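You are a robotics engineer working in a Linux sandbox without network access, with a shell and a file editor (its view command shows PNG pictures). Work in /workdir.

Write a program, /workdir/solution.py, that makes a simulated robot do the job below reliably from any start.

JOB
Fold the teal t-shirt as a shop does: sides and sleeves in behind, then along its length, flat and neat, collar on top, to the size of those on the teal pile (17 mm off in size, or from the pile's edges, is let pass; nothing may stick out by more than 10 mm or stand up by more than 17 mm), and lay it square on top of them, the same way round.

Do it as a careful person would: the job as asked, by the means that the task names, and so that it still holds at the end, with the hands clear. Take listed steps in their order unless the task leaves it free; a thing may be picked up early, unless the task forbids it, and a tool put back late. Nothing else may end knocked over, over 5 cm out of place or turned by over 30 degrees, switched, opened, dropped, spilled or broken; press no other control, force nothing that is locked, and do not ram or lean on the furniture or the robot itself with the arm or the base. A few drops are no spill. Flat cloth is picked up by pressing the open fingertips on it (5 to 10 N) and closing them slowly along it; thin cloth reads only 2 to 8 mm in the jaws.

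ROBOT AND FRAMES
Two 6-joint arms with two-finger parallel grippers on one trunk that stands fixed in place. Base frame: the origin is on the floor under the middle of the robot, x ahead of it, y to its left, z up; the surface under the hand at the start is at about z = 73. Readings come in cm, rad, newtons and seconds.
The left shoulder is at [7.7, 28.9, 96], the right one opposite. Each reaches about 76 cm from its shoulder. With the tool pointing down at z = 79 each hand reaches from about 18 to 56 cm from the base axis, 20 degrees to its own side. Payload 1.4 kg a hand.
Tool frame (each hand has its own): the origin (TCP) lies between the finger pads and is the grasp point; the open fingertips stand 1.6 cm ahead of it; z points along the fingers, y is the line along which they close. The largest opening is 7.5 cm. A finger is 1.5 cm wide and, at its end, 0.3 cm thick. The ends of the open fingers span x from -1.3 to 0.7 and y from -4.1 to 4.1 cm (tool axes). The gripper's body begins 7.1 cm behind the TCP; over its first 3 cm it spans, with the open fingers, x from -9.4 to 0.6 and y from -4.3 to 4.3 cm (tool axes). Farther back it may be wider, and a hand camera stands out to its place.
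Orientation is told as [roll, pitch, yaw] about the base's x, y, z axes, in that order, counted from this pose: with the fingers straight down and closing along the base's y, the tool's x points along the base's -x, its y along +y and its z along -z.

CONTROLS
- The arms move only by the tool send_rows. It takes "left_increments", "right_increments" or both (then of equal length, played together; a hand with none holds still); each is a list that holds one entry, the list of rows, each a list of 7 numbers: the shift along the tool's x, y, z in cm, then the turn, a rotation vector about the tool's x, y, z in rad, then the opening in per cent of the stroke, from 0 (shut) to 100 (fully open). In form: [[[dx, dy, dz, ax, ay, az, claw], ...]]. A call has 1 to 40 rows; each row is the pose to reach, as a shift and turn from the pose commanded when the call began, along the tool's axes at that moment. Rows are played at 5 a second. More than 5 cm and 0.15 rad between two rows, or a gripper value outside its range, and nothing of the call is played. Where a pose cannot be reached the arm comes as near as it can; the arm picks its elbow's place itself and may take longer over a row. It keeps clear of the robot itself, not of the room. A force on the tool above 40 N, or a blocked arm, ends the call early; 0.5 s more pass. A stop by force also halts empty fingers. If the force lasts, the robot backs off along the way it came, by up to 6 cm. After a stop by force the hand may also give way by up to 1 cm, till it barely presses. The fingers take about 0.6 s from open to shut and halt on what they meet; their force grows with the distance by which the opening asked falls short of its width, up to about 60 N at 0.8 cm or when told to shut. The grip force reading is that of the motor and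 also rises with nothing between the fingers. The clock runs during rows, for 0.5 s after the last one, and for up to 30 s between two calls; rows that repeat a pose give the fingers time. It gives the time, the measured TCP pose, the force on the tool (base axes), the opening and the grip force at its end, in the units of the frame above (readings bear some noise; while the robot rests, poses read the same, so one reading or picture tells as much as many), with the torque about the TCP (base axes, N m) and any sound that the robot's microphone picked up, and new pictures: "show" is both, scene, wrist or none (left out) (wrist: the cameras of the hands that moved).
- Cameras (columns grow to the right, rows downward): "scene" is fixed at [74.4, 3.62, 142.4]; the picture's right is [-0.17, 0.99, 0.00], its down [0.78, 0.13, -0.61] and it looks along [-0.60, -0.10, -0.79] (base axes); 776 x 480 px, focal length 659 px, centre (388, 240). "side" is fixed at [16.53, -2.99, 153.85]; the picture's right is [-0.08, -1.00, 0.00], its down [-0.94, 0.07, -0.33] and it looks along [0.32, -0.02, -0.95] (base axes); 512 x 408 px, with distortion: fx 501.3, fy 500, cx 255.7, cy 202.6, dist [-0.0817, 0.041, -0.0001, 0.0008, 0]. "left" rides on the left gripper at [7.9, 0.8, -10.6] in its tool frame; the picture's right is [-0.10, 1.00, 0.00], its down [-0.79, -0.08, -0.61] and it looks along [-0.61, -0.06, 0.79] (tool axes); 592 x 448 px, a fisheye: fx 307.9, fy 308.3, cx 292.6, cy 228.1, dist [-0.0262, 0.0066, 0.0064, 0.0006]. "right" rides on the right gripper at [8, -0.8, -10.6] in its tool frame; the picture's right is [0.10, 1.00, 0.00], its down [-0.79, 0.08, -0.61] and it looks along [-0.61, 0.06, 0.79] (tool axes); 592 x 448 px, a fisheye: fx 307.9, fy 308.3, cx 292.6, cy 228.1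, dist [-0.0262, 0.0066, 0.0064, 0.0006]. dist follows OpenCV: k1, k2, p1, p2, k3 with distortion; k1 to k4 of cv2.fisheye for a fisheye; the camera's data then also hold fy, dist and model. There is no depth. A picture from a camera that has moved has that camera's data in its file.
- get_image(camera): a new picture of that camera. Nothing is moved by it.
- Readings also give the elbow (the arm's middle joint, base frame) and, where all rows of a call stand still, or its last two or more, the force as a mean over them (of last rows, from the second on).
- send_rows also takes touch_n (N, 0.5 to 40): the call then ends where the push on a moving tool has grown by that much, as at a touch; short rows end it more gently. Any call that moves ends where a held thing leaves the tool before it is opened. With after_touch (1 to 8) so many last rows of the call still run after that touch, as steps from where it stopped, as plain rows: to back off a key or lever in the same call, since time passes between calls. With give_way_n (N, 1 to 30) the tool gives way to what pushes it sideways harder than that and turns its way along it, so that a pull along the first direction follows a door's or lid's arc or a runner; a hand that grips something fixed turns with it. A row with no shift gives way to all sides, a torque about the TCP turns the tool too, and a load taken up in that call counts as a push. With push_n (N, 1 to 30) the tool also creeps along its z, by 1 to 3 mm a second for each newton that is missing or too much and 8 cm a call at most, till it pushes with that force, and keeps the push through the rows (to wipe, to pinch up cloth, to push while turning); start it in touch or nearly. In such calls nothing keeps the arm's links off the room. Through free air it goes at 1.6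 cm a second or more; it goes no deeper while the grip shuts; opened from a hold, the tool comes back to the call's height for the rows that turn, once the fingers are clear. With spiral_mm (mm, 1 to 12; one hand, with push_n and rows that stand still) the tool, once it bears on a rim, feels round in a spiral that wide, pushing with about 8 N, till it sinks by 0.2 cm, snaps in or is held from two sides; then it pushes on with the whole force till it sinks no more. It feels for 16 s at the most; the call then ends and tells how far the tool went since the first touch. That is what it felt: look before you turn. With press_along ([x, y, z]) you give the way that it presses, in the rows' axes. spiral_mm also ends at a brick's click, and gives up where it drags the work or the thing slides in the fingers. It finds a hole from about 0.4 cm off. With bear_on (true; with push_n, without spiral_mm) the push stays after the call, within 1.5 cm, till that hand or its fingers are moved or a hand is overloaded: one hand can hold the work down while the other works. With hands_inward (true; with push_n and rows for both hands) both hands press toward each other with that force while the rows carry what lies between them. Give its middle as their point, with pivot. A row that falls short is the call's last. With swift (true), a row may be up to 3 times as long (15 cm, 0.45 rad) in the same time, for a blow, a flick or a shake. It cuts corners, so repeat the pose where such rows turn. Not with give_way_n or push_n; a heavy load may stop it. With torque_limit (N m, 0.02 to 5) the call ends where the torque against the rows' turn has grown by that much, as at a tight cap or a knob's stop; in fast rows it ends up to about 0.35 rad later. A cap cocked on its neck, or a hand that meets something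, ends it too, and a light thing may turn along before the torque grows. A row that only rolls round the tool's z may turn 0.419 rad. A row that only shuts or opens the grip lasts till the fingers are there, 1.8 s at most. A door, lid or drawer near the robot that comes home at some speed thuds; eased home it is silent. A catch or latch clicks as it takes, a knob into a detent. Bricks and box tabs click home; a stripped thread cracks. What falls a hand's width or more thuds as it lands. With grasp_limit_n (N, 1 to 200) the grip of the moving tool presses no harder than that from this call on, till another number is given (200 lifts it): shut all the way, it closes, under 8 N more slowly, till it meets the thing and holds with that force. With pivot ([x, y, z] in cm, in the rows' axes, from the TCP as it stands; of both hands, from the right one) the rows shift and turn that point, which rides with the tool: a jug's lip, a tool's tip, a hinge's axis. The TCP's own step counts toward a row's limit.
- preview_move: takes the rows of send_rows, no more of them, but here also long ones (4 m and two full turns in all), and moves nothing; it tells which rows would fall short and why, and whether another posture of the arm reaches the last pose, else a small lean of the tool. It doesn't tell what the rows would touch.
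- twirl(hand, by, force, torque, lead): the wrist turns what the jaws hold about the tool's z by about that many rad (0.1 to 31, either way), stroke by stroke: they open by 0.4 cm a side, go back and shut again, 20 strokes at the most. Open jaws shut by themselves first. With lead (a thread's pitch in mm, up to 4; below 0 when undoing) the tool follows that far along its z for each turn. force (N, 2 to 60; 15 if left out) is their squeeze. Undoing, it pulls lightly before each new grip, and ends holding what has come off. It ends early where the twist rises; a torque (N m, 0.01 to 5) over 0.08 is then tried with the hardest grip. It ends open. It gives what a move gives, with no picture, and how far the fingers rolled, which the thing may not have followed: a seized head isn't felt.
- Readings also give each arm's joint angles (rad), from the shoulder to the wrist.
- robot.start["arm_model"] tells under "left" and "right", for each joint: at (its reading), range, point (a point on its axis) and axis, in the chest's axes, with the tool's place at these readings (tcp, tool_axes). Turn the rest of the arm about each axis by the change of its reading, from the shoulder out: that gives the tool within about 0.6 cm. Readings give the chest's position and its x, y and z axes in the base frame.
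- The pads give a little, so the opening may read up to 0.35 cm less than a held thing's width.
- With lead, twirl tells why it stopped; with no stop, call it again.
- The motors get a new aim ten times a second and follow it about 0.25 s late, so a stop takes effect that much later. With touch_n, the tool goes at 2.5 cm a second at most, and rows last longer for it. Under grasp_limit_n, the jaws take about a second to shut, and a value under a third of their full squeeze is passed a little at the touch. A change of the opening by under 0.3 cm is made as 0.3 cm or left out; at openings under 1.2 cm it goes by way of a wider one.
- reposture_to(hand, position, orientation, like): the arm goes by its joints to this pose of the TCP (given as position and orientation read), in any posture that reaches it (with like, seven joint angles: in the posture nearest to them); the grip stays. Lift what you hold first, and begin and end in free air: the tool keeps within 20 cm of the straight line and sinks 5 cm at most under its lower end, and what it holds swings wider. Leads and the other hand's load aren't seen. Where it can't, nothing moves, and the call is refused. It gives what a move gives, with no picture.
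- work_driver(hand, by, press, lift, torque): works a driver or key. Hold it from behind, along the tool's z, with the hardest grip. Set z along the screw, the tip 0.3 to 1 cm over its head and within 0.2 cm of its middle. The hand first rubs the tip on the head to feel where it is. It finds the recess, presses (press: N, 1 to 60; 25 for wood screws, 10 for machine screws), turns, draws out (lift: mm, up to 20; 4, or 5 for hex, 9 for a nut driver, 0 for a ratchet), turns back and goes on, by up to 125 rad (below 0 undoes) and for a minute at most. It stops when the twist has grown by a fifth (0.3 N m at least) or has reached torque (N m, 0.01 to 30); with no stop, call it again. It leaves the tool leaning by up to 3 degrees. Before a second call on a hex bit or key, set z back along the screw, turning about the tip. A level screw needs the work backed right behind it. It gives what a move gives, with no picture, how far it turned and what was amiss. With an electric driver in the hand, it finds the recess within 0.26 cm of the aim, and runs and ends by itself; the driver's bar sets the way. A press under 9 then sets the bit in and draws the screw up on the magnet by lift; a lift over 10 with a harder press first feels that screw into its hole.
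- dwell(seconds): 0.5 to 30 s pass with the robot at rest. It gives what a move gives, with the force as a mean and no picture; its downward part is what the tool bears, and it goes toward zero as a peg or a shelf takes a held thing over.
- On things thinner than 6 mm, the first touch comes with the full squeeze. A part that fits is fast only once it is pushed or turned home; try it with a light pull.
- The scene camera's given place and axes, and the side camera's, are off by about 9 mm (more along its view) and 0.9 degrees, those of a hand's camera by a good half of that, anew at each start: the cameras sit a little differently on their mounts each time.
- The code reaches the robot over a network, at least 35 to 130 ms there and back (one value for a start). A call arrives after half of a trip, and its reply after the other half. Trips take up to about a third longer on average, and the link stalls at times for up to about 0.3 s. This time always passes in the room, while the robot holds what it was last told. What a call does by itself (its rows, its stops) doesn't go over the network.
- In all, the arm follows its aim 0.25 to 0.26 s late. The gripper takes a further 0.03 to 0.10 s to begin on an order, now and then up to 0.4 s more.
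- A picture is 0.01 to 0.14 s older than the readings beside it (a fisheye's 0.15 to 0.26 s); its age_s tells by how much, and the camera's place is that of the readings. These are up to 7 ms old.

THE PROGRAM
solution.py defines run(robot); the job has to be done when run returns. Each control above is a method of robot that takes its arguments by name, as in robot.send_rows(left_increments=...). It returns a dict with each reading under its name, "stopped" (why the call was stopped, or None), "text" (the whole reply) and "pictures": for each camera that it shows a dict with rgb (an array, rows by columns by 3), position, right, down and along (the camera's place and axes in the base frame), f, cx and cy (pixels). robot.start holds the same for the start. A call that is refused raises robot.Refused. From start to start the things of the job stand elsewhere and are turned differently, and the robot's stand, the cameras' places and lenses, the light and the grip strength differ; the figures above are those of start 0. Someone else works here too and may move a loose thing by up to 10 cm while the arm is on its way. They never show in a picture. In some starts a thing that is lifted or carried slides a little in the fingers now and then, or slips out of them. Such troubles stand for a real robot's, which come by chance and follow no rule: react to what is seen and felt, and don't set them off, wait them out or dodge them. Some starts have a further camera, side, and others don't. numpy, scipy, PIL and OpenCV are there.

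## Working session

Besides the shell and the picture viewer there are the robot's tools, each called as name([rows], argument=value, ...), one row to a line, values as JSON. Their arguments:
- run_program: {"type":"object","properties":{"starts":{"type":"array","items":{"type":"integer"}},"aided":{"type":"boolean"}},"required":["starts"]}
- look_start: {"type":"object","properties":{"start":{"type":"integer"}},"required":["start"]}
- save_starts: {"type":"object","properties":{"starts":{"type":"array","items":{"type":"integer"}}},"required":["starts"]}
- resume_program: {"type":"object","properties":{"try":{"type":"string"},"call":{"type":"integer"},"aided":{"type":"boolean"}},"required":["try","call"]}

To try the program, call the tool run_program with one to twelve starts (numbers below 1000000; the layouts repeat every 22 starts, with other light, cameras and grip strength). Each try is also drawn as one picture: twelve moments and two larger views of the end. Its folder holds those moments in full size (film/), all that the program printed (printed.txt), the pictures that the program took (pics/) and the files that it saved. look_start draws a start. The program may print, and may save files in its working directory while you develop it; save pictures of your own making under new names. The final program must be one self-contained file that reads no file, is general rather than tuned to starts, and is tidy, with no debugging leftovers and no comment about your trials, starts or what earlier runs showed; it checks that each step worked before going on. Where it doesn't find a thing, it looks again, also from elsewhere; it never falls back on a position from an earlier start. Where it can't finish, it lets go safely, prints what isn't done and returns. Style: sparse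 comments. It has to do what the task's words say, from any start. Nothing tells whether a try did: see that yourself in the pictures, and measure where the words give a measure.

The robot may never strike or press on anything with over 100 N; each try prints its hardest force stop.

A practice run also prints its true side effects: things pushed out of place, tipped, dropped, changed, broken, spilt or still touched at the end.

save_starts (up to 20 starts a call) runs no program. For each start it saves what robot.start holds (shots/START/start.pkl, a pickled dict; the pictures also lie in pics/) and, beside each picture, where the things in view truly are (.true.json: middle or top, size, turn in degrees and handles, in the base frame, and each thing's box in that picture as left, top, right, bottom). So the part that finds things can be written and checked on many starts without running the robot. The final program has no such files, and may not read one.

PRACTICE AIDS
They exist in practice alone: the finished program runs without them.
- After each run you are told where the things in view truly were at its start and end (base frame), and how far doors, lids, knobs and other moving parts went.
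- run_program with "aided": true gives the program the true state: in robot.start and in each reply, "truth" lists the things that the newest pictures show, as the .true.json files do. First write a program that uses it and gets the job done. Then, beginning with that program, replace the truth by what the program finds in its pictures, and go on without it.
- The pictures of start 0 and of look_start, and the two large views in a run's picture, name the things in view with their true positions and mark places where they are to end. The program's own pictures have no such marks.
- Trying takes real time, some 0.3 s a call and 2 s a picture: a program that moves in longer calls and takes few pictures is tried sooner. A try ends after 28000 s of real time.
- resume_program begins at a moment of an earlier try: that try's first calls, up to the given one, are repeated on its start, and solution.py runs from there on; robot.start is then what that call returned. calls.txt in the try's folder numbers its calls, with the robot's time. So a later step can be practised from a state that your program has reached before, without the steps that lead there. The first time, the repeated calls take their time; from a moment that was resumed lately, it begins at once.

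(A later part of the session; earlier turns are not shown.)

```bash
cd /workdir; cat dev/e8.py; echo ------------; cat dev/base9.py; echo -----------; cat dev/x4.py
```

```text
from scipy.optimize import nnls
MOCK=False
SG={'left':1,'right':-1}; OTHER={'left':'right','right':'left'}; MID=21.5; GYR=15.5
class Frame:
    def __init__(s,x,y,yaw,z=TABLE):
        s.o=np.array([x,y,z]); s.yaw=yaw; s.u=np.array([np.cos(yaw),np.sin(yaw),0]); s.v=np.cross(UP,s.u)
    def __call__(s,a,c,z=0.): return s.o+a*s.u+c*s.v+z*UP
    def tool(s,fwd=0,left=0,turn=0): return tool(s.yaw+rad(turn),rad(fwd)*s.u+rad(left)*s.v)
    def slid(s,t):
        m=Frame(0,0,s.yaw+t[2]/GYR); m.o=s(MID,0)+rz(s.yaw+t[2]/GYR/2)@[t[0],t[1],0]-MID*m.u; return m
    def to(s,t): return np.r_[((t(MID,0)-s(MID,0))@rz((s.yaw+t.yaw)/2))[:2],GYR*(t.yaw-s.yaw)]
def shirt(b): return [t for t in b.last['truth'] if t['name']=='teal t-shirt'][0]
def frame(b,stage,guess):
    if MOCK and stage!='start': return guess
    t=shirt(b); a=np.array(t['own_corners']); nk=np.array(t['neck'])
    p,m=((a[0]+a[1])/2,(0,0)) if stage!='half' else (a[0],(0,-16.65))
    d=nk-p; yaw=np.arctan2(d[1],d[0])-np.arctan2(-m[1],43.4); S=Frame(0,0,yaw); S.o[:2]=(nk-43.4*S.u)[:2]
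    log('frame',stage,S.o[:2],np.degrees(yaw).round(1),'corners',[((c-S.o)@np.c_[S.u,S.v,UP]).round(1).tolist() for c in a],'top',t['top_z']); return S
def model(S,keep=None):
    pts,nrm=outline(HALF)
    if keep is not None: k=pts[:,1]*keep>-6; pts,nrm=pts[k],nrm[k]
    return S.o+pts[:,:1]*S.u+pts[:,1:]*S.v+0.2*UP,nrm[:,:1]*S.u+nrm[:,1:]*S.v
def floor(R,w): return -min((R@[x,y,0])[2] for x in(-0.5,1.0) for y in(-w/2-0.1,w/2+0.1))
def blend(A,B,k): return A@mat(rv(A.T@B)*np.clip(k,0,1))
def reach(b,h,p,make,lo=0,hi=45,m=1.5):
    A=b.arm[h]; out=unit((p-A.base)*[1,1,0])
    for t in range(lo,hi+1,3):
        if A.ik(p+m*out,make(t),A.at)[1]<0.01: break
    return make(t)
def home(b,tag='home',show='both'):
    W={h:b.line(h,[(b.arm[h].goal[0]+4*UP+3*unit((b.arm[h].base-b.arm[h].goal[0])*[1,1,0]),None,None),((36,SG[h]*21,97),tool(0,(-rad(10),0)),0)],4.5,0.14) for h in HANDS}
    b.play({h:w+[w[-1]] for h,w in W.items()},tag,show=show)
def grips(S):
    u=lambda v: max(5,(28.2-S(0,v)[0])/S.u[0])
    return {'F':(0,(35,17),(35,-17)),'B':(180,(3,12),(3,-12)),'R':(-90,(u(-13.5),-13.5),(30,-19)),'L':(90,(30,19),(u(13.5),13.5))}
def place(b,S,T):
    for n in range(5):
        need=S.to(T)
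        if np.all(abs(T.o-S.o)[:2]<[1.5,2]) and abs(T.yaw-S.yaw)<rad(3): break
        G=grips(S); gen={k:np.array([[np.cos(a),np.sin(a),((u-MID)*np.sin(a)-v*np.cos(a))/GYR] for u,v in g[1:] for a in rad([g[0]-40,g[0]+40])]).T for k,g in G.items()}
        best=(1e9,)
        for ks in ['F','B','R','L','FR','FL','BR','BL','RL']:
            A=np.hstack([gen[k] for k in ks]); x,e=nnls(np.vstack([A,np.full(A.shape[1],0.06)]),np.r_[need,0])
            t=A[:,:4]@x[:4]
            if np.linalg.norm(t)>0.5 and e+0.7*len(ks)<best[0]: best=(e+0.7*len(ks),ks,t)
        log('plan',need,best); k=best[1][0]
        drag(b,S,best[2],dict(zip(HANDS,G[k][1:])),{'F':(5,5),'B':(10,10),'R':(35,12),'L':(12,35)}[k]); S=frame(b,'flat',S.slid(best[2]))
    return S
def drag(b,S,tw,pts,roll,z0=0.2,F=3):
    R={}; T=S.slid(tw)
    for h,r in zip(HANDS,roll):
        R[h]=[reach(b,h,X(*pts[h]),lambda t: tool(0,unit((b.arm[h].base-X(*pts[h]))*[1,1,0])*rad(t)+[0,SG[h]*rad(r),0])) for X in(S,T)]
    z={h:[floor(r,0.6)+z0 for r in R[h]] for h in HANDS}
    b.go({h:[(np.array([32,SG[h]*12,85]),R[h][0],pct(0.6))]*(r>30)+[(S(*pts[h],7),R[h][0],pct(0.6)),(S(*pts[h],z[h][0]+1.8),None,None)] for h,r in zip(HANDS,roll)},step=4,tag='above')
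    P={h:b.line(h,[(S(*pts[h],z[h][0]),None,None),(None,None,None,F)],0.7) for h in HANDS}
    n=int(max(np.linalg.norm(S(*pts[h])-T(*pts[h])) for h in HANDS)/1.3)+2
    for h in HANDS:
        out=0.3*unit(T(*pts[h])-T(*pts[OTHER[h]]))
        P[h]=P[h][-4:]+[(S.slid(tw*i/n)(*pts[h],z[h][0]+(z[h][1]-z[h][0])*i/n)+out*i/n,blend(*R[h],i/n),pct(0.6),F) for i in range(1,n+1)]
    b.play(P,'drag')
    home(b)
def close(b,spots,w,V,z=0.):
    "spots: hand -> (middle, inward direction, R)"
    b.go({h:[(p+UP*(floor(R,w)+z+1.2),R,None),(p+UP*(floor(R,w)+z),None,None),(None,None,None,V['F'])] for h,(p,d,R) in spots.items()},step=0.6,tag='press')
    n=int(w/0.5); k=V['drift']
    b.play({h:[(p+d*k*w/2*i/n+UP*(z+floor(R,w*(1-i/n))),R,pct(w)*(1-i/n),V['F']) for i in range(1,n+1)] for h,(p,d,R) in spots.items()},'close',grasp_limit_n=8)
    b.go({h:[(p+d*w/2+UP*(z+floor(R,0)+1),None,None)] for h,(p,d,R) in spots.items()},step=0.8,tag='lift',show='wrist')
    return all(b.arm[h].width>0.1 for h in spots)
def side(b,own,S,V,keep):
    opp=OTHER[own]; g=SG[own]; w=V['w']; us=32.3; uh=V['uh']
    U={own:us,opp:uh}; E={own:24.7,opp:16.65}
    mid={h:E[h]+V['out']-w/2 for h in HANDS}; G={h:mid[h]-w/2 for h in HANDS}
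    R={own:reach(b,own,S(us,g*mid[own]),lambda t:S.tool(-t,g*1),lo=18),opp:reach(b,opp,S(uh,g*mid[opp]),lambda t:S.tool(0,g*1,-8*g)@mat([0,-rad(t),0]),lo=0,hi=15,m=1)}
    b.go({own:[(S(us,g*mid[own],6),R[own],pct(w)),(S(us,g*mid[own],2.7),None,None)],opp:[(S(uh+2,-g*6,14),S.tool(0,-g*20),pct(w)),(S(uh,g*(mid[opp]-3),5),S.tool(0,-g*15),None),(S(uh,g*mid[opp],2.7),R[opp],None)]},step=4,tag='above',hold=2,show='wrist')
    for h in HANDS: b.locate(h,*model(S,keep))
    if not close(b,{h:(S(U[h],g*mid[h]),-g*S.v,R[h]) for h in HANDS},w,V): log('PINCH FAILED')
    S0=S; S=frame(b,'pinched' ,S) if False else S
    if not MOCK:
        t=shirt(b); log('moved',((np.array(t['neck'])-S(43.4,0))@np.c_[S.u,S.v]).round(1),((np.array(t['own_corners'][0])-S(0,-16.65))@np.c_[S.u,S.v]).round(1))
    end={h:2*9.45-G[h]+V['end'] for h in HANDS}; z1={own:1.8 if keep is None else 2.3,opp:1.8}
    R2={own:reach(b,own,S(us,g*end[own],2),lambda t:S.tool(-min(t,36),g*max(0,t-36)+g*min(t,36)*0.3,-g*12),hi=66),opp:S.tool(0,-g*45)}
    n=16; P={}
    for h in HANDS:
        L=(G[h]-end[h])/2; th=np.pi*np.arange(1,n+1)/n
        P[h]=[(S(U[h],g*(G[h]-L+L*np.cos(t)),1.2+(z1[h]-1.2)*t/np.pi+(V['k']*L if h==own else 2.5)*np.sin(t)),blend(R[h],R2[h],t/(2.6 if h==own else 1.3)),0,0) for t in th]
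    b.play(P,'over',show='wrist')
    b.go({h:[(None,None,pct(1.6)),(None,None,None),(b.arm[h].goal[0]-g*2.5*S.v+0.8*UP,None,None),(b.arm[h].goal[0]-g*3.5*S.v+3*UP,None,None)] for h in HANDS},step=1.5,tag='off')
    home(b)
def length(b,S,V):
    w=V['w2']; mid=w/2-V['out2']; G=mid+w/2; v=6
    post=lambda h,t: mat(-rad(t)*S.v)@S.tool(0,SG[h]*30,-SG[h]*90)
    R={h:post(h,0) for h in HANDS}
    b.go({h:[(S(mid,SG[h]*(v+3),9),R[h],pct(w)),(S(mid,SG[h]*v,4),None,None)] for h in HANDS},step=4,tag='above',hold=2,show='wrist')
    pts,nrm=outline(HALF); k=abs(pts[:,1])<7; pts,nrm=pts[k],nrm[k]; a=np.arange(1,40.)
    for g in(1,-1): pts=np.r_[pts,np.c_[a,a*0+9.3*g]]; nrm=np.r_[nrm,np.c_[a*0,a*0+g]]
    for h in HANDS: b.locate(h,S.o+pts[:,:1]*S.u+pts[:,1:]*S.v+0.5*UP,nrm[:,:1]*S.u+nrm[:,1:]*S.v,apply=False)
    if not close(b,{h:(S(mid,SG[h]*v),S.u,R[h]) for h in HANDS},w,V,0.2): log('PINCH FAILED')
    end=42.5-G; n=24; L=(end-G)/2; P={}
    for h in HANDS:
        R2=reach(b,h,S(end,SG[h]*v,3),lambda t:post(h,t),lo=-15)
        P[h]=[(S(G+L-L*np.cos(t),SG[h]*v,1.5+1.5*t/np.pi+V['k2']*L*np.sin(t)),blend(R[h],R2,t/2.2-0.3),0,0) for t in np.pi*np.arange(1,n+1)/n]
    b.play({h:p[:14] for h,p in P.items()},'half',show='both'); b.play({h:p[14:] for h,p in P.items()},'over',show='both')
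    b.go({h:[(None,None,pct(1.6)),(None,None,None),(S(end+1,SG[h]*(v+1),4.5),None,None),(S(end+1,SG[h]*(v+3),7),None,None)] for h in HANDS},step=1.5,tag='off')
    home(b)
def transfer(b,S,V):
    h='left'; A=b.arm[h]; pile=max([t for t in b.r.start['truth'] if 'folded' in t['name']],key=lambda t:t['centre'][2]); Q=Frame(*pile['centre'][:2],rad(pile['yaw']+90),77.2)
    w=5; mid=22-0.8+w/2; R=reach(b,h,S(mid,0),lambda t:S.tool(0,t,-90))
    b.go({h:[(S(mid,0,10),R,pct(w)),(S(mid,0,5.5),None,None)],'right':[((30,-36,95),None,None)]},step=4,tag='above',hold=2,show='both')
    close(b,{h:(S(mid,0),S.u,R)},w,V,0.3)
    b.go({h:[(S(mid+3,0,12),S.tool(-15,15,-90),None),(S(mid-3,4,24),S.tool(-20,10,-90),None),((37,20,101),tool(rad(-70)),None)]},step=2,tag='up',show='both')
    b.go({h:[((36,25,101),tool(rad(20)),None),((38,30,101),tool(Q.yaw+rad(90)),None)]},step=2,tag='turn',show='both')
    Lh=45-mid-w/2+1.5; R1=reach(b,h,Q(13,0,Lh+2),lambda t:Q.tool(-t,0,90),lo=30,hi=66); e=-11.45+2.0
    R2=Q.tool(-np.clip((Q(e,0)[0]-25)*4,-12,40),0,90)
    b.go({h:[(Q(13,0,Lh+3),R1,None)]},step=2,tag='hang',hold=3,show='both')
    b.go({h:[(Q(12.5,0,Lh-2),R1,None),(Q(e+3,0,4.5),R2,None),(Q(e,0,2.2),R2,None)]},step=1.5,tag='lay',show='both')
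    b.go({h:[(None,None,pct(2.5)),(None,None,None),(Q(e,0,3.2)-4*R2[:,2],None,None)]},step=1.5,tag='off',show='both')
    b.go({h:[(A.goal[0]+8*UP+3*Q.u,None,None),(Q(-8,0,20),Q.tool(),100)]},step=4,tag='look',show='both')
def run(robot):
    try: job(robot)
    except Exception:
        import traceback; log(traceback.format_exc()); print('error')
def job(robot):
    b=Bot(robot); S=frame(b,'start',None); st=int(os.getcwd().split('start')[-1].split('_')[0])
    k=st//22%4
    V=dict(zip(('w','out','drift','F','w2','out2'),[(4.5,-0.8,0,7,4.5,-0.6),(4.5,0.7,0,7,4.5,0.8),(3.6,-0.6,0,8,4,0.8),(4,-0.6,0.5,9,5,-0.6)][k])); V.update(k=0.55,k2=0.7,uh=3,end=1.2); log(V)
    for h in HANDS: b.locate(h,*model(S),(40,30,15,8,4,3))
    S=place(b,S,Frame(27,0,0))
    side(b,'left',S,V,None); S=frame(b,'half',S)
    side(b,'right',S,V,-1); S=frame(b,'strip',S)
    length(b,S,V)
    if not MOCK: S.o[:2]=(np.array(shirt(b)['neck'])-43.4*S.u)[:2]
    transfer(b,S,V)
------------

from scipy.interpolate import PchipInterpolator
def curve(way,n):
    way=np.array(way,float); t=np.r_[0,np.cumsum(np.linalg.norm(np.diff(way[:,:2],axis=0),axis=1))]
    return PchipInterpolator(t,way)(np.linspace(0,t[-1],n+1)[1:])
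def length2(b,S,V):
    if V['grasp']=='hem':
        w=4.5; mid=w/2-0.8+0.8; G=mid+w/2; v=V['v']
        post=lambda h,t: mat(-rad(t)*S.v)@S.tool(0,SG[h]*30,-SG[h]*90)
        R={h:post(h,V['t0']) for h in HANDS}
        b.go({h:[(S(mid,SG[h]*(v+3),9),R[h],pct(w)),(S(mid,SG[h]*v,4),None,None)] for h in HANDS},step=4,tag='above',hold=2,show='wrist')
        close(b,{h:(S(mid,SG[h]*v),S.u,R[h]) for h in HANDS},w,dict(F=7,drift=0),0.2)
        R2={h:post(h,V['t1']) for h in HANDS}; left=G-0.8-0.5
    else:
        w=4; G=2.5; tau=V['tau']; R={h:S.tool(0,SG[h]*tau) for h in HANDS}; E=9.3
        y={h:-SG[h]*R[h][:,1] for h in HANDS}
        if tau<15:
            v=E-2.6; at=lambda h,k:S(G,SG[h]*(v+k/2),floor(R[h],k)+0.1)
        else:
            v=E-0.6; at=lambda h,k:S(G,SG[h]*(v+(k/w)*1.3),floor(R[h],0))+y[h]*k/2
        b.go({h:[(at(h,w)+8*UP+SG[h]*3*S.v,R[h],pct(w)),(at(h,w)+3.5*UP,None,None)] for h in HANDS},step=4,tag='above',hold=2,show='wrist')
        b.go({h:[(at(h,w),None,None),(None,None,None,V['F'])] for h in HANDS},step=0.8,tag='press',show='wrist')
        b.play({h:[(at(h,k),R[h],pct(k),V['F']) for k in np.linspace(w,0,9)[1:]] for h in HANDS},'close',grasp_limit_n=8)
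        b.go({h:[(at(h,0)+1.2*UP,None,None)] for h in HANDS},step=0.8,tag='lift',show='wrist')
        R2={h:mat(rad(V['t1'])*-S.v)@S.tool(0,SG[h]*35,SG[h]*95) for h in HANDS}; left=G-0.8
    pull=V['pull']; end=42.2-left-5.4; fold=22-5.4; H=V['H']
    if pull: way=[(G,1.5,0),(G-2,6,0),(G-3.5,11,0.1),(G-1,15,0.2),(fold,H,0.5),((fold+end)/2+1,H*0.65+1,0.8),(end,3.5,1)]
    else: way=[(G,1.5,0),((G+fold)/2-1,H*0.65,0.2),(fold,H,0.5),((fold+end)/2+1,H*0.65+1,0.8),(end,3.5,1)]
    P={h:[(S(u,SG[h]*(v+V['spread']*min(1,k*2.5)),z),blend(R[h],R2[h],k),0,0) for u,z,k in curve(way,26)] for h in HANDS}
    b.play({h:p[:15] for h,p in P.items()},'half',show='both'); b.play({h:p[15:] for h,p in P.items()},'over',show='both')
    b.go({h:[(None,None,pct(2)),(None,None,None),(S(end+1.5,SG[h]*(v+2),5),None,None),(S(end+2,SG[h]*(v+4),8),None,None)] for h in HANDS},step=1.5,tag='off')
    b.go({'right':[(b.arm['right'].goal[0]+[-8,-10,4],None,None),((36,-25,95),tool(0),0)],'left':[(b.arm['left'].goal[0]+[-8,5,4],None,None),(S(fold+1,0,15),S.tool(0),100)]},step=4.5,tag='look',hold=2,show='both')

def rel(b,Q):
    t=shirt(b); M=np.c_[Q.u,Q.v,UP]; f=lambda p:((np.array(p)-Q.o)@M).round(1).tolist()
    log('REL centre',f(t['centre']),'corners',f(t['corners']),'neck',f(t['neck']),'hem',f(t['own_corners'][:2]),'top',round(t['top_z']-Q.o[2],1))
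def inspect(b,Q):
    h='left'; A=b.arm[h]
    b.go({h:[(A.goal[0]+8*UP+2*Q.u,None,None),(Q(-4,0,17),Q.tool(8),100)]},step=4,tag='top',hold=1,show='both'); rel(b,Q)
    b.go({h:[(Q(0,-12,17),Q.tool(0,-10,60),100),(Q(0,-19,1.5),Q.tool(0,-30,85),100)]},step=4,tag='flank',hold=1,show='wrist')

def close(b,spots,w,V,z=0.):
    b.go({h:[(p+UP*(floor(R,w)+z+1.2),R,None),(p+UP*(floor(R,w)+z),None,None),(None,None,None,V['F'])] for h,(p,d,R) in spots.items()},step=0.6,tag='press',grasp_limit_n=8)
    n=int(w/0.5); k=V['drift']; i0=1
    for _ in range(4):
        r=b.play({h:[(p+d*k*w/2*i/n+UP*(z+floor(R,w*(1-i/n))),R,pct(w)*(1-i/n),V['F']) for i in range(i0,n+1)] for h,(p,d,R) in spots.items()},'close',grasp_limit_n=V.get('g',8))
        if not r['stopped']: break
        i0=min(n,int(n-max(b.arm[h].width for h in spots)/w*n)+1)
    b.go({h:[(p+d*w/2+UP*(z+floor(R,0)+1),None,None)] for h,(p,d,R) in spots.items()},step=0.8,tag='lift',show='wrist')
    return all(b.arm[h].width>0.1 for h in spots)
def transfer2(b,S,Q,V):
    h='left'; A=b.arm[h]; w=V['w']; mid=-V['out']+w/2; R=reach(b,h,S(mid,0),lambda t:S.tool(-V.get('t0',0),t,-90)); W={'right':[(None,None,None)]}
    b.go({h:[(S(mid,0,10),R,pct(w)),(S(mid,0,5.5),None,None)],'right':[((42,-22,84),tool(rad(90),(0,-rad(40))),100)]},step=4,tag='above',hold=2,show='wrist')
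    close(b,{h:(S(mid,0),S.u,R)},w,dict(F=V['F'],drift=V['drift']),V['z'])
    b.go({h:[(S(mid+3,0,12),S.tool(-10,10,-90),None),(S(mid,3,23),S.tool(-20,10,-90),None),((36,18,101),tool(rad(-70)),None)],**W},step=2,tag='up',show='both')
    b.go({h:[((36,24,101),tool(rad(20)),None),((38,30,101),tool(Q.yaw+rad(90)),None)],**W},step=2,tag='turn',show='both')
    G=w-V['out']; Lh=22.9-G+1.5; a=V['a']; R1=reach(b,h,Q(a,0,Lh+2),lambda t:Q.tool(-t,0,90),lo=V.get('t1',20),hi=66); e=-11.45+G-1.2
    R2=Q.tool(-V['t2'],0,90)
    b.go({h:[(Q(a,0,Lh+4),R1,None)],**W},step=2,tag='hang',hold=3,show='both')
    way=curve([(a,Lh+4,0),(a-1,Lh-V['dip'],0),(a-8,Lh*0.62,0.4),(e+2-V['back'],5,0.9),(e-V['back'],V['z2'],1)],22)
    b.play({h:[(Q(x,0,z),blend(R1,R2,k),0,0) for x,z,k in way]},'lay',show='both'); rel(b,Q)
    if V['back']: b.go({h:[(Q(e,0,V['z2']),None,None)]},step=0.7,tag='push',show='both'); rel(b,Q)
    b.go({h:[(None,None,pct(3.5)),(None,None,None),(Q(e,0,V['z2']+1)-(G+1)*R2[:,2],None,None)]},step=1.5,tag='off')
    inspect(b,Q)
Q43=Frame(45.2,46.9,rad(-21),77.2)
-----------

def job(robot):
    b=restore(robot,'017_43',25); S=Frame(0,0,rad(-0.3)); S.o[:2]=(np.array(shirt(b)['neck'])-21.0*S.u)[:2]; k=int(os.getcwd().split('/')[-1][:3])-18
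    V=[dict(w=7.4,out=1.0,F=8,drift=0,z=0.3,a=12,t2=45,dip=2,back=0,z2=2.2),
       dict(w=6,out=1.0,F=8,drift=1,z=0.3,a=12,t2=45,dip=2,back=0,z2=2.2)][k]; log(V)
    transfer2(b,S,Q43,V)
```

```bash
cd /workdir; tail -22 dev/base8.py; echo ----; cat dev/mock.py; echo ----; cat dev/cam.py; echo ----; cat dev/q.py; echo ----; cat dev/pp.py; echo ----; cat dev/top.py; echo; cat runs/010_start43/log.txt; ls runs/010_start43
```

```text
def transfer(b,S,V):
    h='left'; A=b.arm[h]; pile=max([t for t in b.r.start['truth'] if 'folded' in t['name']],key=lambda t:t['centre'][2]); Q=Frame(*pile['centre'][:2],rad(pile['yaw']+90),77.2)
    w=5; mid=22-0.8+w/2; R=reach(b,h,S(mid,0),lambda t:S.tool(0,t,-90))
    b.go({h:[(S(mid,0,10),R,pct(w)),(S(mid,0,5.5),None,None)],'right':[((30,-36,95),None,None)]},step=4,tag='above',hold=2,show='both')
    close(b,{h:(S(mid,0),S.u,R)},w,V,0.3)
    b.go({h:[(S(mid+3,0,12),S.tool(-15,15,-90),None),(S(mid-3,4,24),S.tool(-20,10,-90),None),((37,20,101),tool(rad(-70)),None)]},step=2,tag='up',show='both')
    b.go({h:[((36,25,101),tool(rad(20)),None),((38,30,101),tool(Q.yaw+rad(90)),None)]},step=2,tag='turn',show='both')
    Lh=45-mid-w/2+1.5; R1=reach(b,h,Q(13,0,Lh+2),lambda t:Q.tool(-t,0,90),lo=30,hi=66); e=-11.45+2.0
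    R2=Q.tool(-np.clip((Q(e,0)[0]-25)*4,-12,40),0,90)
    b.go({h:[(Q(13,0,Lh+3),R1,None)]},step=2,tag='hang',hold=3,show='both')
    b.go({h:[(Q(12.5,0,Lh-2),R1,None),(Q(e+3,0,4.5),R2,None),(Q(e,0,2.2),R2,None)]},step=1.5,tag='lay',show='both')
    b.go({h:[(None,None,pct(2.5)),(None,None,None),(Q(e,0,3.2)-4*R2[:,2],None,None)]},step=1.5,tag='off',show='both')
    b.go({h:[(A.goal[0]+8*UP+3*Q.u,None,None),(Q(-8,0,20),Q.tool(),100)]},step=4,tag='look',show='both')
def run(robot):
    try: job(robot)
    except Exception:
        import traceback; log(traceback.format_exc()); print('error')

def restore(robot,run,n):
    d=pickle.load(open(f'/workdir/runs/{run[:3]}_start{run[4:]}/c{int(n):03d}.pkl','rb')); b=Bot.__new__(Bot); b.arm={}
    for h in HANDS: b.arm[h]=Arm.__new__(Arm); b.arm[h].__dict__.update(d['arms'][h])
    b.r=robot; b.n=n; b.t0=time.time(); b.last=d['r']; return b
----
import sys,os,pickle,importlib,numpy as np
sys.path.insert(0,'/workdir'); sys.path.insert(0,'/workdir/dev')
from cam import load,truth
import solution as S
from scipy.spatial.transform import Rotation as Rot
import col
from g1 import C,BOX
class Mock:
    class Refused(Exception): pass
    def __init__(s,n):
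        s.start=load(n%22); t,p=truth(n%22); s.start['truth']=[t]+p; s.A={h:S.Arm(h,s.start) for h in S.HANDS}; s.r=dict(s.start)
    def send_rows(s,swift=False,show=None,**k):
        L={h:[] for h in S.HANDS}; r=dict(s.r); r['stopped']=None; r['pictures']=s.start['pictures'] if show else {}
        for h,A in s.A.items():
            if h+'_increments' not in k: continue
            rows=np.array(k[h+'_increments'][0]); assert len(rows)<=40 and rows[:,6].min()>=0 and rows[:,6].max()<=100
            full=np.vstack([np.zeros(7),rows]); m=3 if swift else 1
            assert np.linalg.norm(np.diff(full[:,:3],axis=0),axis=1).max()<=5*m
            assert max(np.linalg.norm(S.rv(S.mat(x[3:6]).T@S.mat(y[3:6]))) for x,y in zip(full,full[1:]))<=0.15*m
            p0,R0=A.fk(A.cmd); p0=p0-R0@S.TIP
            for x in rows:
                R=R0@S.mat(x[3:6]); A.cmd=A.ik(p0+R0@x[:3]+R@S.TIP,R,A.cmd)[0]; L[h].append(col.links(h,A.cmd))
                d=A.cmd-S.SAG-A.q; A.q=A.q+np.sign(d)*np.maximum(abs(d)-S.FRICTION,0)
            p,R=A.fk(A.q)
            if p[2]<73.1: A.q=A.ik(np.r_[p[:2],73.1],R)[0]
            p,R=A.fk(A.q); r[h+'_position']=list(p-R@S.TIP); r[h+'_orientation']=list(Rot.from_matrix(R@S.DOWN).as_euler('xyz'))
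            q=np.zeros(7); q[S.JOINTS]=A.q; r[h+'_joint angles']=list(q); r[h+'_width']=max(0.3,rows[-1,6]*0.075); n=len(rows)
        L={h:np.array(L[h] or [col.links(h,A.cmd)]) for h,A in s.A.items()}; G=col.gap(L['left'],L['right'],C); S.log(f"gap {G.min():.1f} at {G.argmin()}/{len(G)} stand {min(col.stand(l,C,BOX).min() for l in L.values()):.1f}")
        r['t']=r['t']+n*0.2+0.6; s.r=r; return r
if __name__=='__main__':
    n=int(sys.argv[1]); d=f'/tmp/mock/x_start{n}'; os.makedirs(d,exist_ok=True); os.chdir(d)
    if os.path.exists('log.txt'): os.remove('log.txt')
    S.Bot.locate=lambda *a,**k: None; S.pickle.dump=lambda *a: None
    S.MOCK=True; S.run(Mock(n)); T=open('log.txt').read().split('\n'); g=''
    for l in T:
        if l.startswith('gap'): g=l
        elif l.startswith('#'): print(l.split(' real')[0],g)
        elif not l.startswith('    '): print(l)
----
import numpy as np, cv2, pickle, json, glob
def load(s): return pickle.load(open(f'/workdir/shots/{s}/start.pkl','rb'))
def truth(s):
    T={}
    for f in glob.glob(f'/workdir/shots/{s}/pics/*.true.json'):
        for t in json.load(open(f))['things']: T[(t['name'],tuple(t['centre']))]=t
    sh=[t for t in T.values() if t['name']=='teal t-shirt'][0]
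    pl=sorted([t for t in T.values() if t['name']!='teal t-shirt'],key=lambda t:-t['centre'][2])
    return sh,pl
def project(c,P):
    P=np.asarray(P,float)-np.asarray(c['position'])
    x,y,z=P@np.asarray(c['right']),P@np.asarray(c['down']),P@np.asarray(c['along'])
    fy=c.get('fy',c['f'])
    if c.get('model')=='fisheye':
        r=np.hypot(x,y)+1e-9; t=np.arctan2(r,z); k=c['dist']; t2=t*t
        d=t*(1+t2*(k[0]+t2*(k[1]+t2*(k[2]+t2*k[3]))))/r
        a,b=x*d,y*d
    else:
        a,b=x/z,y/z
        if 'dist' in c:
            k1,k2,p1,p2,k3=c['dist']; r2=a*a+b*b; d=1+r2*(k1+r2*(k2+r2*k3))
            a,b=a*d+2*p1*a*b+p2*(r2+2*a*a),b*d+p1*(r2+2*b*b)+2*p2*a*b
    return np.stack([c['cx']+c['f']*a,c['cy']+fy*b],-1)
def ortho(c,o,u,z,ur,vr,res=0.1):
    # rows: along u from ur[1] down to ur[0]; cols: v from vr[1] (left) to vr[0]
    u=np.asarray(u,float); v=np.array([-u[1],u[0]])
    a=np.arange(ur[1],ur[0],-res); b=np.arange(vr[1],vr[0],-res)
    A,B=np.meshgrid(a,b,indexing='ij')
    P=np.concatenate([np.asarray(o)[:2]+A[...,None]*u+B[...,None]*v,np.full(A.shape+(1,),z)],-1)
    q=project(c,P).astype(np.float32)
    return cv2.remap(c['rgb'],q[...,0],q[...,1],cv2.INTER_CUBIC)
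----
import sys; sys.path.insert(0,'/workdir/dev')
from lib2 import *
import lib2
from cam import load
def state(run,n):
    d=pickle.load(open(f'/workdir/runs/{run[:3]}_start{run[4:]}/c{int(n):03d}.pkl','rb')); b=Bot.__new__(Bot); b.arm={}
    for h in HANDS: b.arm[h]=Arm.__new__(Arm); b.arm[h].__dict__.update(d['arms'][h])
    b.last=d['r']; return b
def ortho(c,z,xr=(15,78),yr=(-32,32),k=9):
    X,Y=np.meshgrid(np.arange(xr[1],xr[0],-1/k),np.arange(yr[1],yr[0],-1/k),indexing='ij')
    q=project(c,np.dstack([X,Y,X*0+z])).astype(np.float32); im=cv2.remap(c['rgb'],q[...,0],q[...,1],cv2.INTER_CUBIC)[...,::-1]
    im=np.clip(im*(150/np.percentile(c['rgb'],90)),0,255).astype(np.uint8).copy()
    for x in range(0,100,5):
        for y in range(-50,90,5): cv2.circle(im,(int((yr[1]-y)*k),int((xr[1]-x)*k)),2 if x%10==0 and y%10==0 else 1,(0,255,255) if y else (0,0,255),-1)
    return im
if __name__=='__main__':
    cols=int(sys.argv[1]); k=int(sys.argv[2]); x0,x1,y0,y1=map(float,sys.argv[3].split(',')); ims=[]
    for a in sys.argv[4:]:
        run,ns,cams=a.split(':')
        for n in ns.split(','):
            b=state(run,n)
            for h in cams.split(','):
                h={'l':'left','r':'right','s':'scene','d':'side'}[h]
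                if h not in b.last['pictures']: continue
                c=b.cam(h) if h in HANDS else b.last['pictures'][h]; im=ortho(c,73.5,(x0,x1),(y0,y1),k)
                for t in b.last.get('truth') or []:
                    if t['name']=='teal t-shirt':
                        for p in t['own_corners']+[t['neck']]: cv2.circle(im,(int((y1-p[1])*k),int((x1-p[0])*k)),3,(255,0,255),1)
                cv2.putText(im,f'{run} #{n} {h}',(4,14),0,0.45,(0,255,255),1); ims.append(im)
    ims+=[ims[0]*0]*(-len(ims)%cols)
    cv2.imwrite('/workdir/dev/m.png',np.vstack([np.hstack(ims[i:i+cols]) for i in range(0,len(ims),cols)]))
----
import sys,pickle,cv2,numpy as np,glob,re
# pp.py cols width runs(013_43,...) tag[:nth]/cam,... [crop]
cols,w=int(sys.argv[1]),int(sys.argv[2]); ims=[]
for run in sys.argv[3].split(','):
  for d in sorted(glob.glob(f'/workdir/runs/{run[:3]}_start{run[4:] or "*"}'),key=lambda d:int(d.split('start')[1])):
    calls=re.findall(r'^#(\d+) (\S+)',open(d+'/log.txt').read(),re.M)
    for spec in sys.argv[4].split(','):
        spec,cams=spec.split('/'); tag,_,nth=spec.partition(':'); ns=[int(tag)] if tag.isdigit() else [int(n) for n,t in calls if t==tag and glob.glob(d+f'/c{int(n):03d}.pkl')]
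        for c in cams:
            c={'l':'left','r':'right','s':'scene','d':'side'}[c]
            try: n=ns[int(nth or -1)]; r=pickle.load(open(d+f'/c{n:03d}.pkl','rb')); i=r['r']['pictures'][c]['rgb'][...,::-1].copy()
            except Exception: ims.append(np.zeros((10,w,3),np.uint8)); continue
            i=np.clip(i*(160/np.percentile(i,90)),0,255).astype(np.uint8)
            if len(sys.argv)>5 and c in('left','right'): x0,y0,x1,y1=map(int,sys.argv[5].split(',')); i=i[y0:y1,x0:x1]
            i=cv2.resize(i,(w,int(w*i.shape[0]/i.shape[1])),interpolation=cv2.INTER_AREA if w<i.shape[1] else cv2.INTER_CUBIC)
            cv2.putText(i,f"{d.split('/')[-1].replace('start','')} #{n} {r['tag']} {c}",(4,14),0,0.45,(0,255,255),1); ims.append(i)
h=max(i.shape[0] for i in ims); out=np.zeros((h*((len(ims)+cols-1)//cols),w*cols,3),np.uint8)
for k,i in enumerate(ims): out[k//cols*h:k//cols*h+i.shape[0],k%cols*w:k%cols*w+w]=i
cv2.imwrite('/workdir/dev/m.png',out)
----
import sys; sys.path.insert(0,'/workdir/dev')
from q import *
import re,glob
def topview(run,tag='top',z=79.5,k=14,nth=-1):
    d=f'/workdir/runs/{run[:3]}_start{run[4:]}'; n=[int(n) for n,t in re.findall(r'^#(\d+) (\S+)',open(d+'/log.txt').read(),re.M) if t==tag][nth]
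    b=state(run,n); T=b.last['truth']; pile=max([t for t in T if 'folded' in t['name']],key=lambda t:t['centre'][2]); a=rad(pile['yaw']+90); u=np.array([np.cos(a),np.sin(a),0]); v=np.cross(UP,u); o=np.r_[pile['centre'][:2],z]
    A,C=np.meshgrid(np.arange(16,-16,-1/k),np.arange(14,-14,-1/k),indexing='ij'); c=b.cam('left')
    q=project(c,o+A[...,None]*u+C[...,None]*v).astype(np.float32); im=cv2.remap(c['rgb'],q[...,0],q[...,1],cv2.INTER_CUBIC)[...,::-1]
    im=np.clip(im*(170/np.percentile(c['rgb'],90)),0,255).astype(np.uint8).copy(); px=lambda a,c:(int((14-c)*k),int((16-a)*k))
    cv2.rectangle(im,px(11.45,9.45),px(-11.45,-9.45),(0,255,255),1)
    t=[t for t in T if t['name']=='teal t-shirt'][0]
    for P,col in((t['corners']+[t['neck']],(255,0,255)),(t['own_corners'],(0,128,255))):
        for p in P:
            p=np.array(p); ray=p-c['position']; p=c['position']+ray*(z-c['position'][2])/ray[2]; cv2.circle(im,px((p-o)@u,(p-o)@v),3,col,1)
    cv2.putText(im,f"{run} top {t['top_z']-77.2:.1f}",(4,14),0,0.5,(0,255,255),1); return im
if __name__=='__main__':
    cols=int(sys.argv[1]); ims=[]
    for a in sys.argv[2:]:
        run,tag,nth=(a.split(':')+['top','-1'][len(a.split(':'))-1:])
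        for d in sorted(glob.glob(f'/workdir/runs/{run[:3]}_start{run[4:] or "*"}'),key=lambda d:int(d.split('start')[1])):
            try: ims.append(topview(run[:3]+'_'+d.split('start')[1],tag,nth=int(nth)))
            except Exception as e: print(d,repr(e))
    ims+=[ims[0]*0]*(-len(ims)%cols)
    cv2.imwrite('/workdir/dev/m.png',np.vstack([np.hstack(ims[i:i+cols]) for i in range(0,len(ims),cols)]))

frame start [28.09 -5.45] 3.6 corners [[0.1, -16.7, 0.2], [-0.0, 16.7, 0.2], [34.6, 25.3, 0.3], [34.7, -25.2, 0.3]] top 73.8
{'w': 4.5, 'out': 0.7, 'drift': 0, 'F': 7, 'w2': 4.5, 'out2': 0.8, 'k': 0.55, 'k2': 0.7, 'uh': 3, 'end': 1.2}
    fix left [-0.06  0.19  0.48] [0.2 0.1 0.3] 154 0.49
    shift [0.26 0.17 0.  ] [0.2 0.1 0.3]
    fix right [-0.04 -0.3   0.32] [-1.5  0.1  2.1] 122 0.36
    shift [ 0.16 -0.26  0.  ] [ 0.9  1.2 -2.1]
plan [-0.91  4.12 -0.98] (1.021643370943973, 'L', array([-0.91,  4.09, -0.98]))
#1 above t=3.7 real=7 
    l [56.86 15.79 75.34] err [0.03 0.38 0.09] [ 0.4 -0.   0.2] F [-0.9, 0.3, 2.7] w 0.6 g 0.1
    r [31.56  8.26 75.09] err [-0.66 -0.08 -0.14] [-0.5  0.9  0.1] F [2.0, -0.5, 4.1] w 0.6 g 0.1
#2 drag t=6.2 real=70 
    l [57.   18.09 73.35] err [-0.3  -0.95 -0.09] [-1.6  0.3 -0.3] F [-3.7, -1.9, 3.5] w 0.57 g 0.0
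    r [32.09 13.57 74.24] err [0.38 0.16 0.81] [ 1.2 -0.3 -0.1] F [-5.0, -8.5, 8.5] w 0.57 g 0.0
#3 home t=9.2 real=108 
    l [35.79 20.92 97.41] err [-0.21 -0.08  0.41] [-0.4 -0.5  0.1] F [6.2, -0.7, 1.9] w 0.0 g 45.8
    r [ 35.91 -20.98  97.08] err [-0.09  0.02  0.08] [ 0.6 -0.4  0.1] F [-0.2, 1.0, -5.2] w 0.0 g 45.5
    T [[26.5, -16.8, 73.2], [26.6, 15.2, 73.2], [60.5, 24.3, 73.1], [61.1, -26.1, 73.2]] [69.7, -0.7, 73.2] top 73.9
frame flat [26.3 -0.8] 0.1 corners [[0.2, -16.0, 0.2], [0.3, 16.0, 0.2], [34.3, 25.0, 0.1], [34.7, -25.4, 0.2]] top 73.9
#4 above t=13.1 real=115 
    l [58.41 22.65 75.53] err [-0.13  0.22 -0.17] [0.2 0.3 0.1] F [-1.7, -0.6, 2.7] w 4.5 g 0.2
    r [29.2  14.51 76.04] err [-0.06  0.21  0.34] [ 0.5  0.1 -0.1] F [-9.0, -14.6, 0.8] w 4.5 g 0.2
    T [[26.5, -16.8, 73.2], [26.6, 15.2, 73.2], [60.5, 24.3, 73.1], [61.1, -26.1, 73.2]] [69.7, -0.7, 73.2] top 73.9
    fix left [-0.4  -0.01  0.42] [-0.  -0.4 -0.8] 49 0.88
    shift [0.38 0.14 0.  ] [-0.3 -0.1 -0.5]
    fix right [-0.15  0.04  0.33] [ 0.3  0.7 -0.1] 88 1.03
    shift [ 0.22 -0.23  0.  ] [ 1.1  0.5 -2. ]
#5 press t=15.6 real=137 
    l [58.27 22.45 73.04] err [-0.28  0.02 -0.31] [-0.1  0.4  0.2] F [2.9, 0.1, 10.1] w 4.5 g 0.1
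    r [29.26 14.13 73.43] err [-0.   -0.18  0.39] [-0.3  0.1 -0.3] F [0.7, -0.5, 13.5] w 4.5 g 0.0
#6 close t=24.7 real=334 stopped in row 7 (right hand): the held thing left the tool; the commanded pose is now the measured one
    l [58.4  21.43 73.29] err [0. 0. 0.] [0. 0. 0.] F [-1.4, -0.2, 2.3] w 0.99 g 0.2
    r [29.04 13.13 73.72] err [0. 0. 0.] [0. 0. 0.] F [0.4, -1.0, 3.2] w 1.04 g 1.1
#7 lift t=26.4 real=378 
    l [58.37 20.27 74.11] err [-0.18  0.1  -0.2 ] [-0.1  0.3  0.1] F [-7.0, 2.3, -0.4] w 0.36 g 19.1
    r [29.03 12.25 73.84] err [-0.24  0.2  -0.17] [ 0.2 -0.1  0.4] F [7.5, 13.9, -1.4] w 0.34 g 9.4
    T [[26.5, -17.1, 73.2], [27.4, 13.3, 73.8], [59.8, 21.4, 75.0], [61.4, -25.3, 73.2]] [69.5, 0.2, 73.2] top 75.9
moved [-0.2  0.9] [0.2 0.4]
#8 over t=30.3 real=461 
    l [58.29 -1.41 74.68] err [-0.31  0.12 -0.12] [0.  0.7 0.2] F [-12.5, 8.8, 1.8] w 0.36 g 18.9
    r [29.16  6.29 74.42] err [-0.13 -0.16 -0.38] [-0.4  0.  -0.2] F [0.3, 2.0, 3.5] w 0.34 g 9.5
    T [[26.5, -17.4, 73.2], [27.1, 6.3, 75.2], [59.9, -0.4, 75.8], [61.5, -25.1, 73.2]] [69.2, 0.5, 73.2] top 76.1
#9 off t=32.1 real=494 
    l [59.26 -5.49 78.68] err [ 0.65 -0.46  0.88] [-1.4 -1.5  0. ] F [-14.0, 10.6, 2.9] w 1.56 g 0.0
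    r [29.47  3.16 77.6 ] err [ 0.18  0.2  -0.2 ] [ 0.4 -0.9  0.2] F [4.3, 4.7, -4.3] w 1.64 g 0.0
#10 home t=35.0 real=508 
    l [35.98 21.27 97.08] err [-0.02  0.27  0.08] [ 0.5 -0.6  0.3] F [5.5, -2.5, 2.6] w 0.0 g 45.6
    r [ 35.62 -21.01  96.52] err [-0.38 -0.01 -0.48] [-0.1  0.8  0.4] F [-8.2, -1.6, -4.8] w 0.0 g 25.2
    T [[26.5, -17.4, 73.2], [26.5, 3.9, 74.8], [59.8, -4.2, 75.1], [61.5, -25.1, 73.2]] [69.2, 0.5, 73.2] top 75.4
frame half [25.82 -0.83] 1.8 corners [[0.2, -16.6, 0.2], [0.8, 4.7, 1.8], [33.9, -4.4, 2.1], [34.9, -25.4, 0.2]] top 75.4
#11 above t=39.1 real=516 
    r [ 58.48 -23.15  75.38] err [-0.34 -0.17 -0.32] [-0.3  0.3  0.2] F [0.5, 0.5, 3.2] w 4.5 g 0.1
    l [ 29.04 -15.91  75.77] err [-0.24 -0.08  0.07] [-0.2  0.6  0. ] F [-6.5, 13.1, 2.0] w 4.52 g 0.1
    T [[26.5, -17.4, 73.2], [26.5, 3.9, 74.8], [59.8, -4.2, 75.1], [61.5, -25.1, 73.2]] [69.2, 0.5, 73.2] top 75.4
    fix left [-0.32  0.34 -0.18] [0.3 0.2 1.1] 49 0.28
    shift [-0.09  0.45  0.  ] [ 0.3 -0.1  0.6]
    fix right [-0.67  0.34  0.29] [ 0.3 -0.5  0.5] 33 0.57
    shift [-0.09  0.17  0.  ] [ 0.5  0.1 -2.4]
#12 press t=41.3 real=535 
    l [ 29.2  -15.96  73.54] err [-0.08 -0.13  0.34] [-0.3  0.  -0.5] F [4.0, -9.5, 14.4] w 4.52 g 0.1
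    r [ 58.33 -22.95  73.  ] err [-0.49  0.02 -0.35] [0.2 0.6 0.2] F [-8.8, -1.8, 11.0] w 4.5 g 0.1
#13 close t=52.1 real=698 
    l [ 29.04 -14.74  73.52] err [-0.24  1.09  0.36] [ 2.3  0.6 -1. ] F [-5.1, 10.0, 13.0] w 0.52 g 5.5
    r [ 58.43 -22.01  73.06] err [-0.38  0.97 -0.25] [ 2.8  0.5 -0. ] F [-4.7, 0.4, 12.8] w 0.34 g 9.8
#14 lift t=54.1 real=744 
    l [ 29.39 -13.61  73.94] err [ 0.18 -0.02 -0.22] [ 0.2 -0.4 -0.2] F [6.7, -13.5, -0.3] w 0.34 g 10.0
    r [ 58.58 -20.63  74.16] err [-0.16  0.1  -0.15] [ 0.3 -0.1 -0.2] F [-7.8, -1.4, -1.5] w 0.34 g 9.6
    T [[27.3, -14.7, 73.1], [26.6, 3.7, 74.8], [59.7, -5.0, 75.1], [60.7, -22.7, 75.0]] [69.2, -0.4, 73.2] top 75.7
moved [-0.  -0.9] [1.1 2.7]
#15 over t=58.0 real=823 
    l [28.81 -7.54 74.33] err [-0.23  0.44 -0.47] [0.9 0.3 0.5] F [-0.5, -0.5, 3.9] w 0.34 g 10.5
    r [57.79  0.87 75.28] err [-0.29 -0.09 -0.02] [ 0.   0.6 -0.3] F [-10.4, -7.6, 2.9] w 0.34 g 9.3
    T [[26.7, -8.1, 74.6], [26.5, 3.9, 74.8], [59.6, -3.3, 74.8], [60.9, -0.8, 76.2]] [69.1, -0.7, 73.2] top 76.7
#16 off t=59.9 real=854 
    l [28.95 -4.42 77.55] err [ 0.02  0.06 -0.25] [ 0.1 -0.3  0.1] F [3.7, -4.0, -4.8] w 1.64 g 0.1
    r [58.49  4.73 78.73] err [0.52 0.27 0.43] [ 1.2 -1.4 -0.3] F [-12.1, -9.4, 0.9] w 1.64 g 0.1
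#17 home t=62.7 real=861 
    l [35.82 21.02 96.75] err [-0.18  0.02 -0.25] [-0.   0.9  0.1] F [-6.8, 0.2, -3.6] w 0.0 g 25.4
    r [ 36.06 -20.9   97.12] err [0.06 0.1  0.12] [-0.2 -1.1  0.2] F [5.5, 4.0, 2.5] w 0.0 g 42.3
    T [[26.7, -4.9, 75.4], [26.5, 3.9, 74.8], [59.6, -3.5, 74.8], [60.4, 2.5, 75.8]] [69.1, -0.7, 73.2] top 76.0
frame strip [25.7 -0.5] -0.3 corners [[1.0, -4.4, 2.4], [0.8, 4.4, 1.8], [33.9, -2.8, 1.8], [34.7, 3.2, 2.8]] top 76.0
#18 above t=67.2 real=869 
    l [26.84  5.72 76.5 ] err [-0.34  0.23 -0.5 ] [0.8 1.  0.1] F [-3.7, 3.9, 2.7] w 4.5 g 0.0
    r [26.63 -6.93 76.33] err [-0.49 -0.42 -0.67] [-0.7  1.2 -0.3] F [-0.7, -2.1, 3.0] w 4.5 g 0.0
    T [[26.7, -4.9, 75.4], [26.5, 3.9, 74.8], [59.6, -3.5, 74.8], [60.4, 2.5, 75.8]] [69.1, -0.7, 73.2] top 76.0
    fix left [-0.18  0.12 -0.19] [ 1.6  1.4 -1.7] 49 1.02
    fix right [-0.17  0.18 -0.49] [-5.7 -1.6 -0.6] 66 1.03
#19 press t=69.6 real=888 
    l [26.83  5.89 73.46] err [-0.35  0.39 -0.24] [0.8 0.5 0.1] F [-1.1, 0.3, 15.2] w 4.5 g 0.0
    r [26.84 -6.62 73.48] err [-0.28 -0.12 -0.22] [-0.6 -0.  -0. ] F [-1.8, -1.7, 15.8] w 4.5 g 0.0
#20 close t=75.0 real=991 
    l [27.94  5.39 73.55] err [ 0.77 -0.11 -0.15] [-0.2 -2.4  0. ] F [-1.0, 1.2, 11.5] w 0.42 g 11.5
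    r [28.06 -6.35 73.47] err [ 0.94  0.15 -0.23] [-0.3 -3.1 -0.2] F [-1.9, -2.1, 12.5] w 0.68 g 9.7
#21 lift t=77.0 real=1078 
    l [29.6   5.52 74.45] err [ 0.17  0.03 -0.25] [ 0.6  0.  -0.1] F [-3.7, 2.1, 1.6] w 0.39 g 10.4
    r [29.5  -6.39 74.35] err [ 0.13  0.12 -0.35] [-0.3 -0.6  0.4] F [-4.0, -1.3, 1.9] w 0.42 g 10.1
    T [[29.0, -4.7, 76.0], [29.9, 3.1, 75.9], [59.4, -3.4, 74.8], [60.2, 2.6, 75.8]] [68.9, -0.7, 73.2] top 76.5
#22 half t=80.5 real=1185 
    l [51.42  5.45 86.92] err [-0.1   0.07 -0.32] [-0.   0.3  0.3] F [-10.2, 3.0, -1.6] w 0.39 g 9.7
    r [51.27 -6.71 86.91] err [-0.2  -0.09 -0.33] [-0.1  0.1 -0. ] F [-11.3, -2.0, -1.4] w 0.42 g 9.8
    T [[50.4, -4.7, 88.6], [51.5, 2.9, 88.3], [59.4, -3.4, 74.8], [60.2, 2.6, 75.8]] [68.9, -0.7, 73.2] top 88.9
#23 over t=83.2 real=1274 
    l [64.29  5.31 76.02] err [-0.24 -0.01  0.02] [ 0.2  0.5 -0.4] F [-13.2, 3.3, 2.1] w 0.39 g 10.3
    r [64.1  -6.78 75.76] err [-0.38 -0.1  -0.24] [-0.3  0.7  0.2] F [-15.7, -3.8, 2.6] w 0.42 g 10.3
    T [[63.0, -4.8, 77.1], [64.2, 2.7, 77.1], [59.6, -3.5, 74.5], [60.5, 2.7, 75.5]] [68.9, -0.7, 73.2] top 78.1
#24 off t=85.3 real=1327 
    l [65.42  8.69 78.95] err [-0.12  0.37 -1.05] [0.9 0.5 0.4] F [14.7, -4.7, -2.9] w 1.61 g 0.1
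    r [65.52 -9.78 79.44] err [ 0.06 -0.1  -0.56] [-0.5 -0.3 -0.2] F [16.9, 5.0, -1.7] w 1.61 g 0.0
#25 home t=89.2 real=1342 
    l [35.96 20.98 97.15] err [-0.04 -0.02  0.15] [-0.  -0.5 -0.1] F [6.3, -2.5, 3.2] w 0.0 g 45.5
    r [ 35.87 -20.79  97.06] err [-0.13  0.21  0.06] [ 0.2 -0.8  0.5] F [6.8, 2.3, 2.8] w 0.0 g 45.6
    T [[68.5, -3.7, 73.9], [68.1, 3.5, 73.9], [59.6, -3.5, 74.6], [60.5, 2.8, 75.4]] [68.9, -0.7, 73.2] top 78.0
#26 above t=93.7 real=1355 
    l [49.37 -0.67 79.25] err [ 0.17 -0.07  0.75] [-0.1 -0.8 -0. ] F [6.8, -3.6, 2.0] w 4.99 g 0.1
    r [ 29.77 -36.11  94.88] err [-0.23 -0.11 -0.12] [-0.3 -0.2  0.1] F [5.8, -0.2, 2.5] w 0.0 g 45.4
    T [[68.5, -3.7, 73.9], [68.1, 3.5, 73.9], [59.6, -3.5, 74.6], [60.5, 2.8, 75.4]] [68.9, -0.7, 73.2] top 78.0
#27 press t=96.5 real=1396 
    l [49.2  -0.63 73.66] err [-0.   -0.02  0.1 ] [ 0.1 -0.2 -0.2] F [-7.9, 5.1, 11.2] w 4.99 g 0.1
#28 close t=105.5 real=1781 
    l [50.32 -0.94 73.63] err [ 1.12 -0.34  0.08] [-0.5 -2.6 -0.6] F [-2.3, 1.8, 9.1] w 1.17 g 4.8
#29 lift t=107.0 real=1813 
    l [52.92 -1.46 76.39] err [ 1.22 -0.84  1.83] [-2.7 -4.4  0.1] F [-5.9, 2.7, 1.9] w 0.86 g 9.1
    T [[68.7, -3.5, 73.9], [68.0, 3.7, 73.8], [60.1, -3.8, 74.6], [60.4, 2.3, 75.6]] [69.0, -0.5, 73.2] top 78.9
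#30 up t=112.2 real=1873 
    l [ 36.71  20.16 100.75] err [-0.29  0.16 -0.25] [-0.2 -2.1 -0. ] F [7.5, -5.4, 2.9] w 0.83 g 7.5
    T [[40.1, 19.6, 82.0], [38.3, 24.0, 82.7], [38.7, 18.6, 91.0], [36.4, 23.2, 89.8]] [30.7, 20.2, 82.9] top 102.8
#31 turn t=117.5 real=1934 
    l [ 37.8   30.01 100.73] err [-0.2   0.01 -0.27] [ 0.2 -1.2 -0.7] F [8.1, -0.1, 2.9] w 0.65 g 10.5
    T [[35.6, 33.8, 81.5], [33.7, 29.5, 82.1], [37.2, 31.8, 90.8], [36.2, 27.5, 89.0]] [42.6, 25.4, 82.7] top 102.9
#32 hang t=121.2 real=1971 
    l [ 57.22  42.61 100.14] err [-0.11  0.36 -0.36] [0.9 0.5 0.2] F [-12.1, -6.8, -6.6] w 0.6 g 8.1
    T [[57.2, 45.3, 80.3], [54.9, 42.0, 80.5], [58.2, 43.7, 90.1], [57.0, 39.7, 88.2]] [63.8, 36.6, 82.8] top 102.1
#33 lay t=126.4 real=2024 
    l [36.29 50.29 79.47] err [-0.09  0.01  0.07] [-0.   0.3  0.3] F [0.9, -1.3, 3.9] w 0.6 g 8.8
    T [[53.5, 46.4, 77.4], [50.4, 40.4, 79.4], [46.3, 48.4, 79.4], [46.3, 43.1, 79.1]] [53.2, 41.9, 82.0] top 83.2
#34 off t=128.7 real=2043 
    l [33.96 51.35 83.38] err [-0.01  0.14 -0.08] [0.8 0.1 0.1] F [1.3, -0.2, -4.7] w 2.5 g 0.1
    T [[53.4, 46.4, 77.3], [50.6, 40.0, 79.1], [46.5, 48.4, 79.3], [46.6, 43.0, 78.9]] [53.7, 41.8, 80.9] top 82.6
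#35 look t=133.1 real=2050 
    l [37.71 49.28 97.19] err [-0.02 -0.48 -0.01] [-0.7  0.2  0.7] F [9.0, 5.1, 3.3] w 7.46 g 0.0
    T [[53.4, 46.4, 77.3], [50.6, 40.0, 79.1], [46.5, 48.4, 79.3], [46.6, 43.0, 78.9]] [53.7, 41.8, 80.9] top 82.6
c003.pkl
c004.pkl
c007.pkl
c008.pkl
c010.pkl
c011.pkl
c014.pkl
c015.pkl
c017.pkl
c018.pkl
c021.pkl
c022.pkl
c023.pkl
c025.pkl
c026.pkl
c029.pkl
c030.pkl
c031.pkl
c032.pkl
c033.pkl
c034.pkl
c035.pkl
calls.txt
film
film.png
log.txt
pics
printed.txt
solution.py
```

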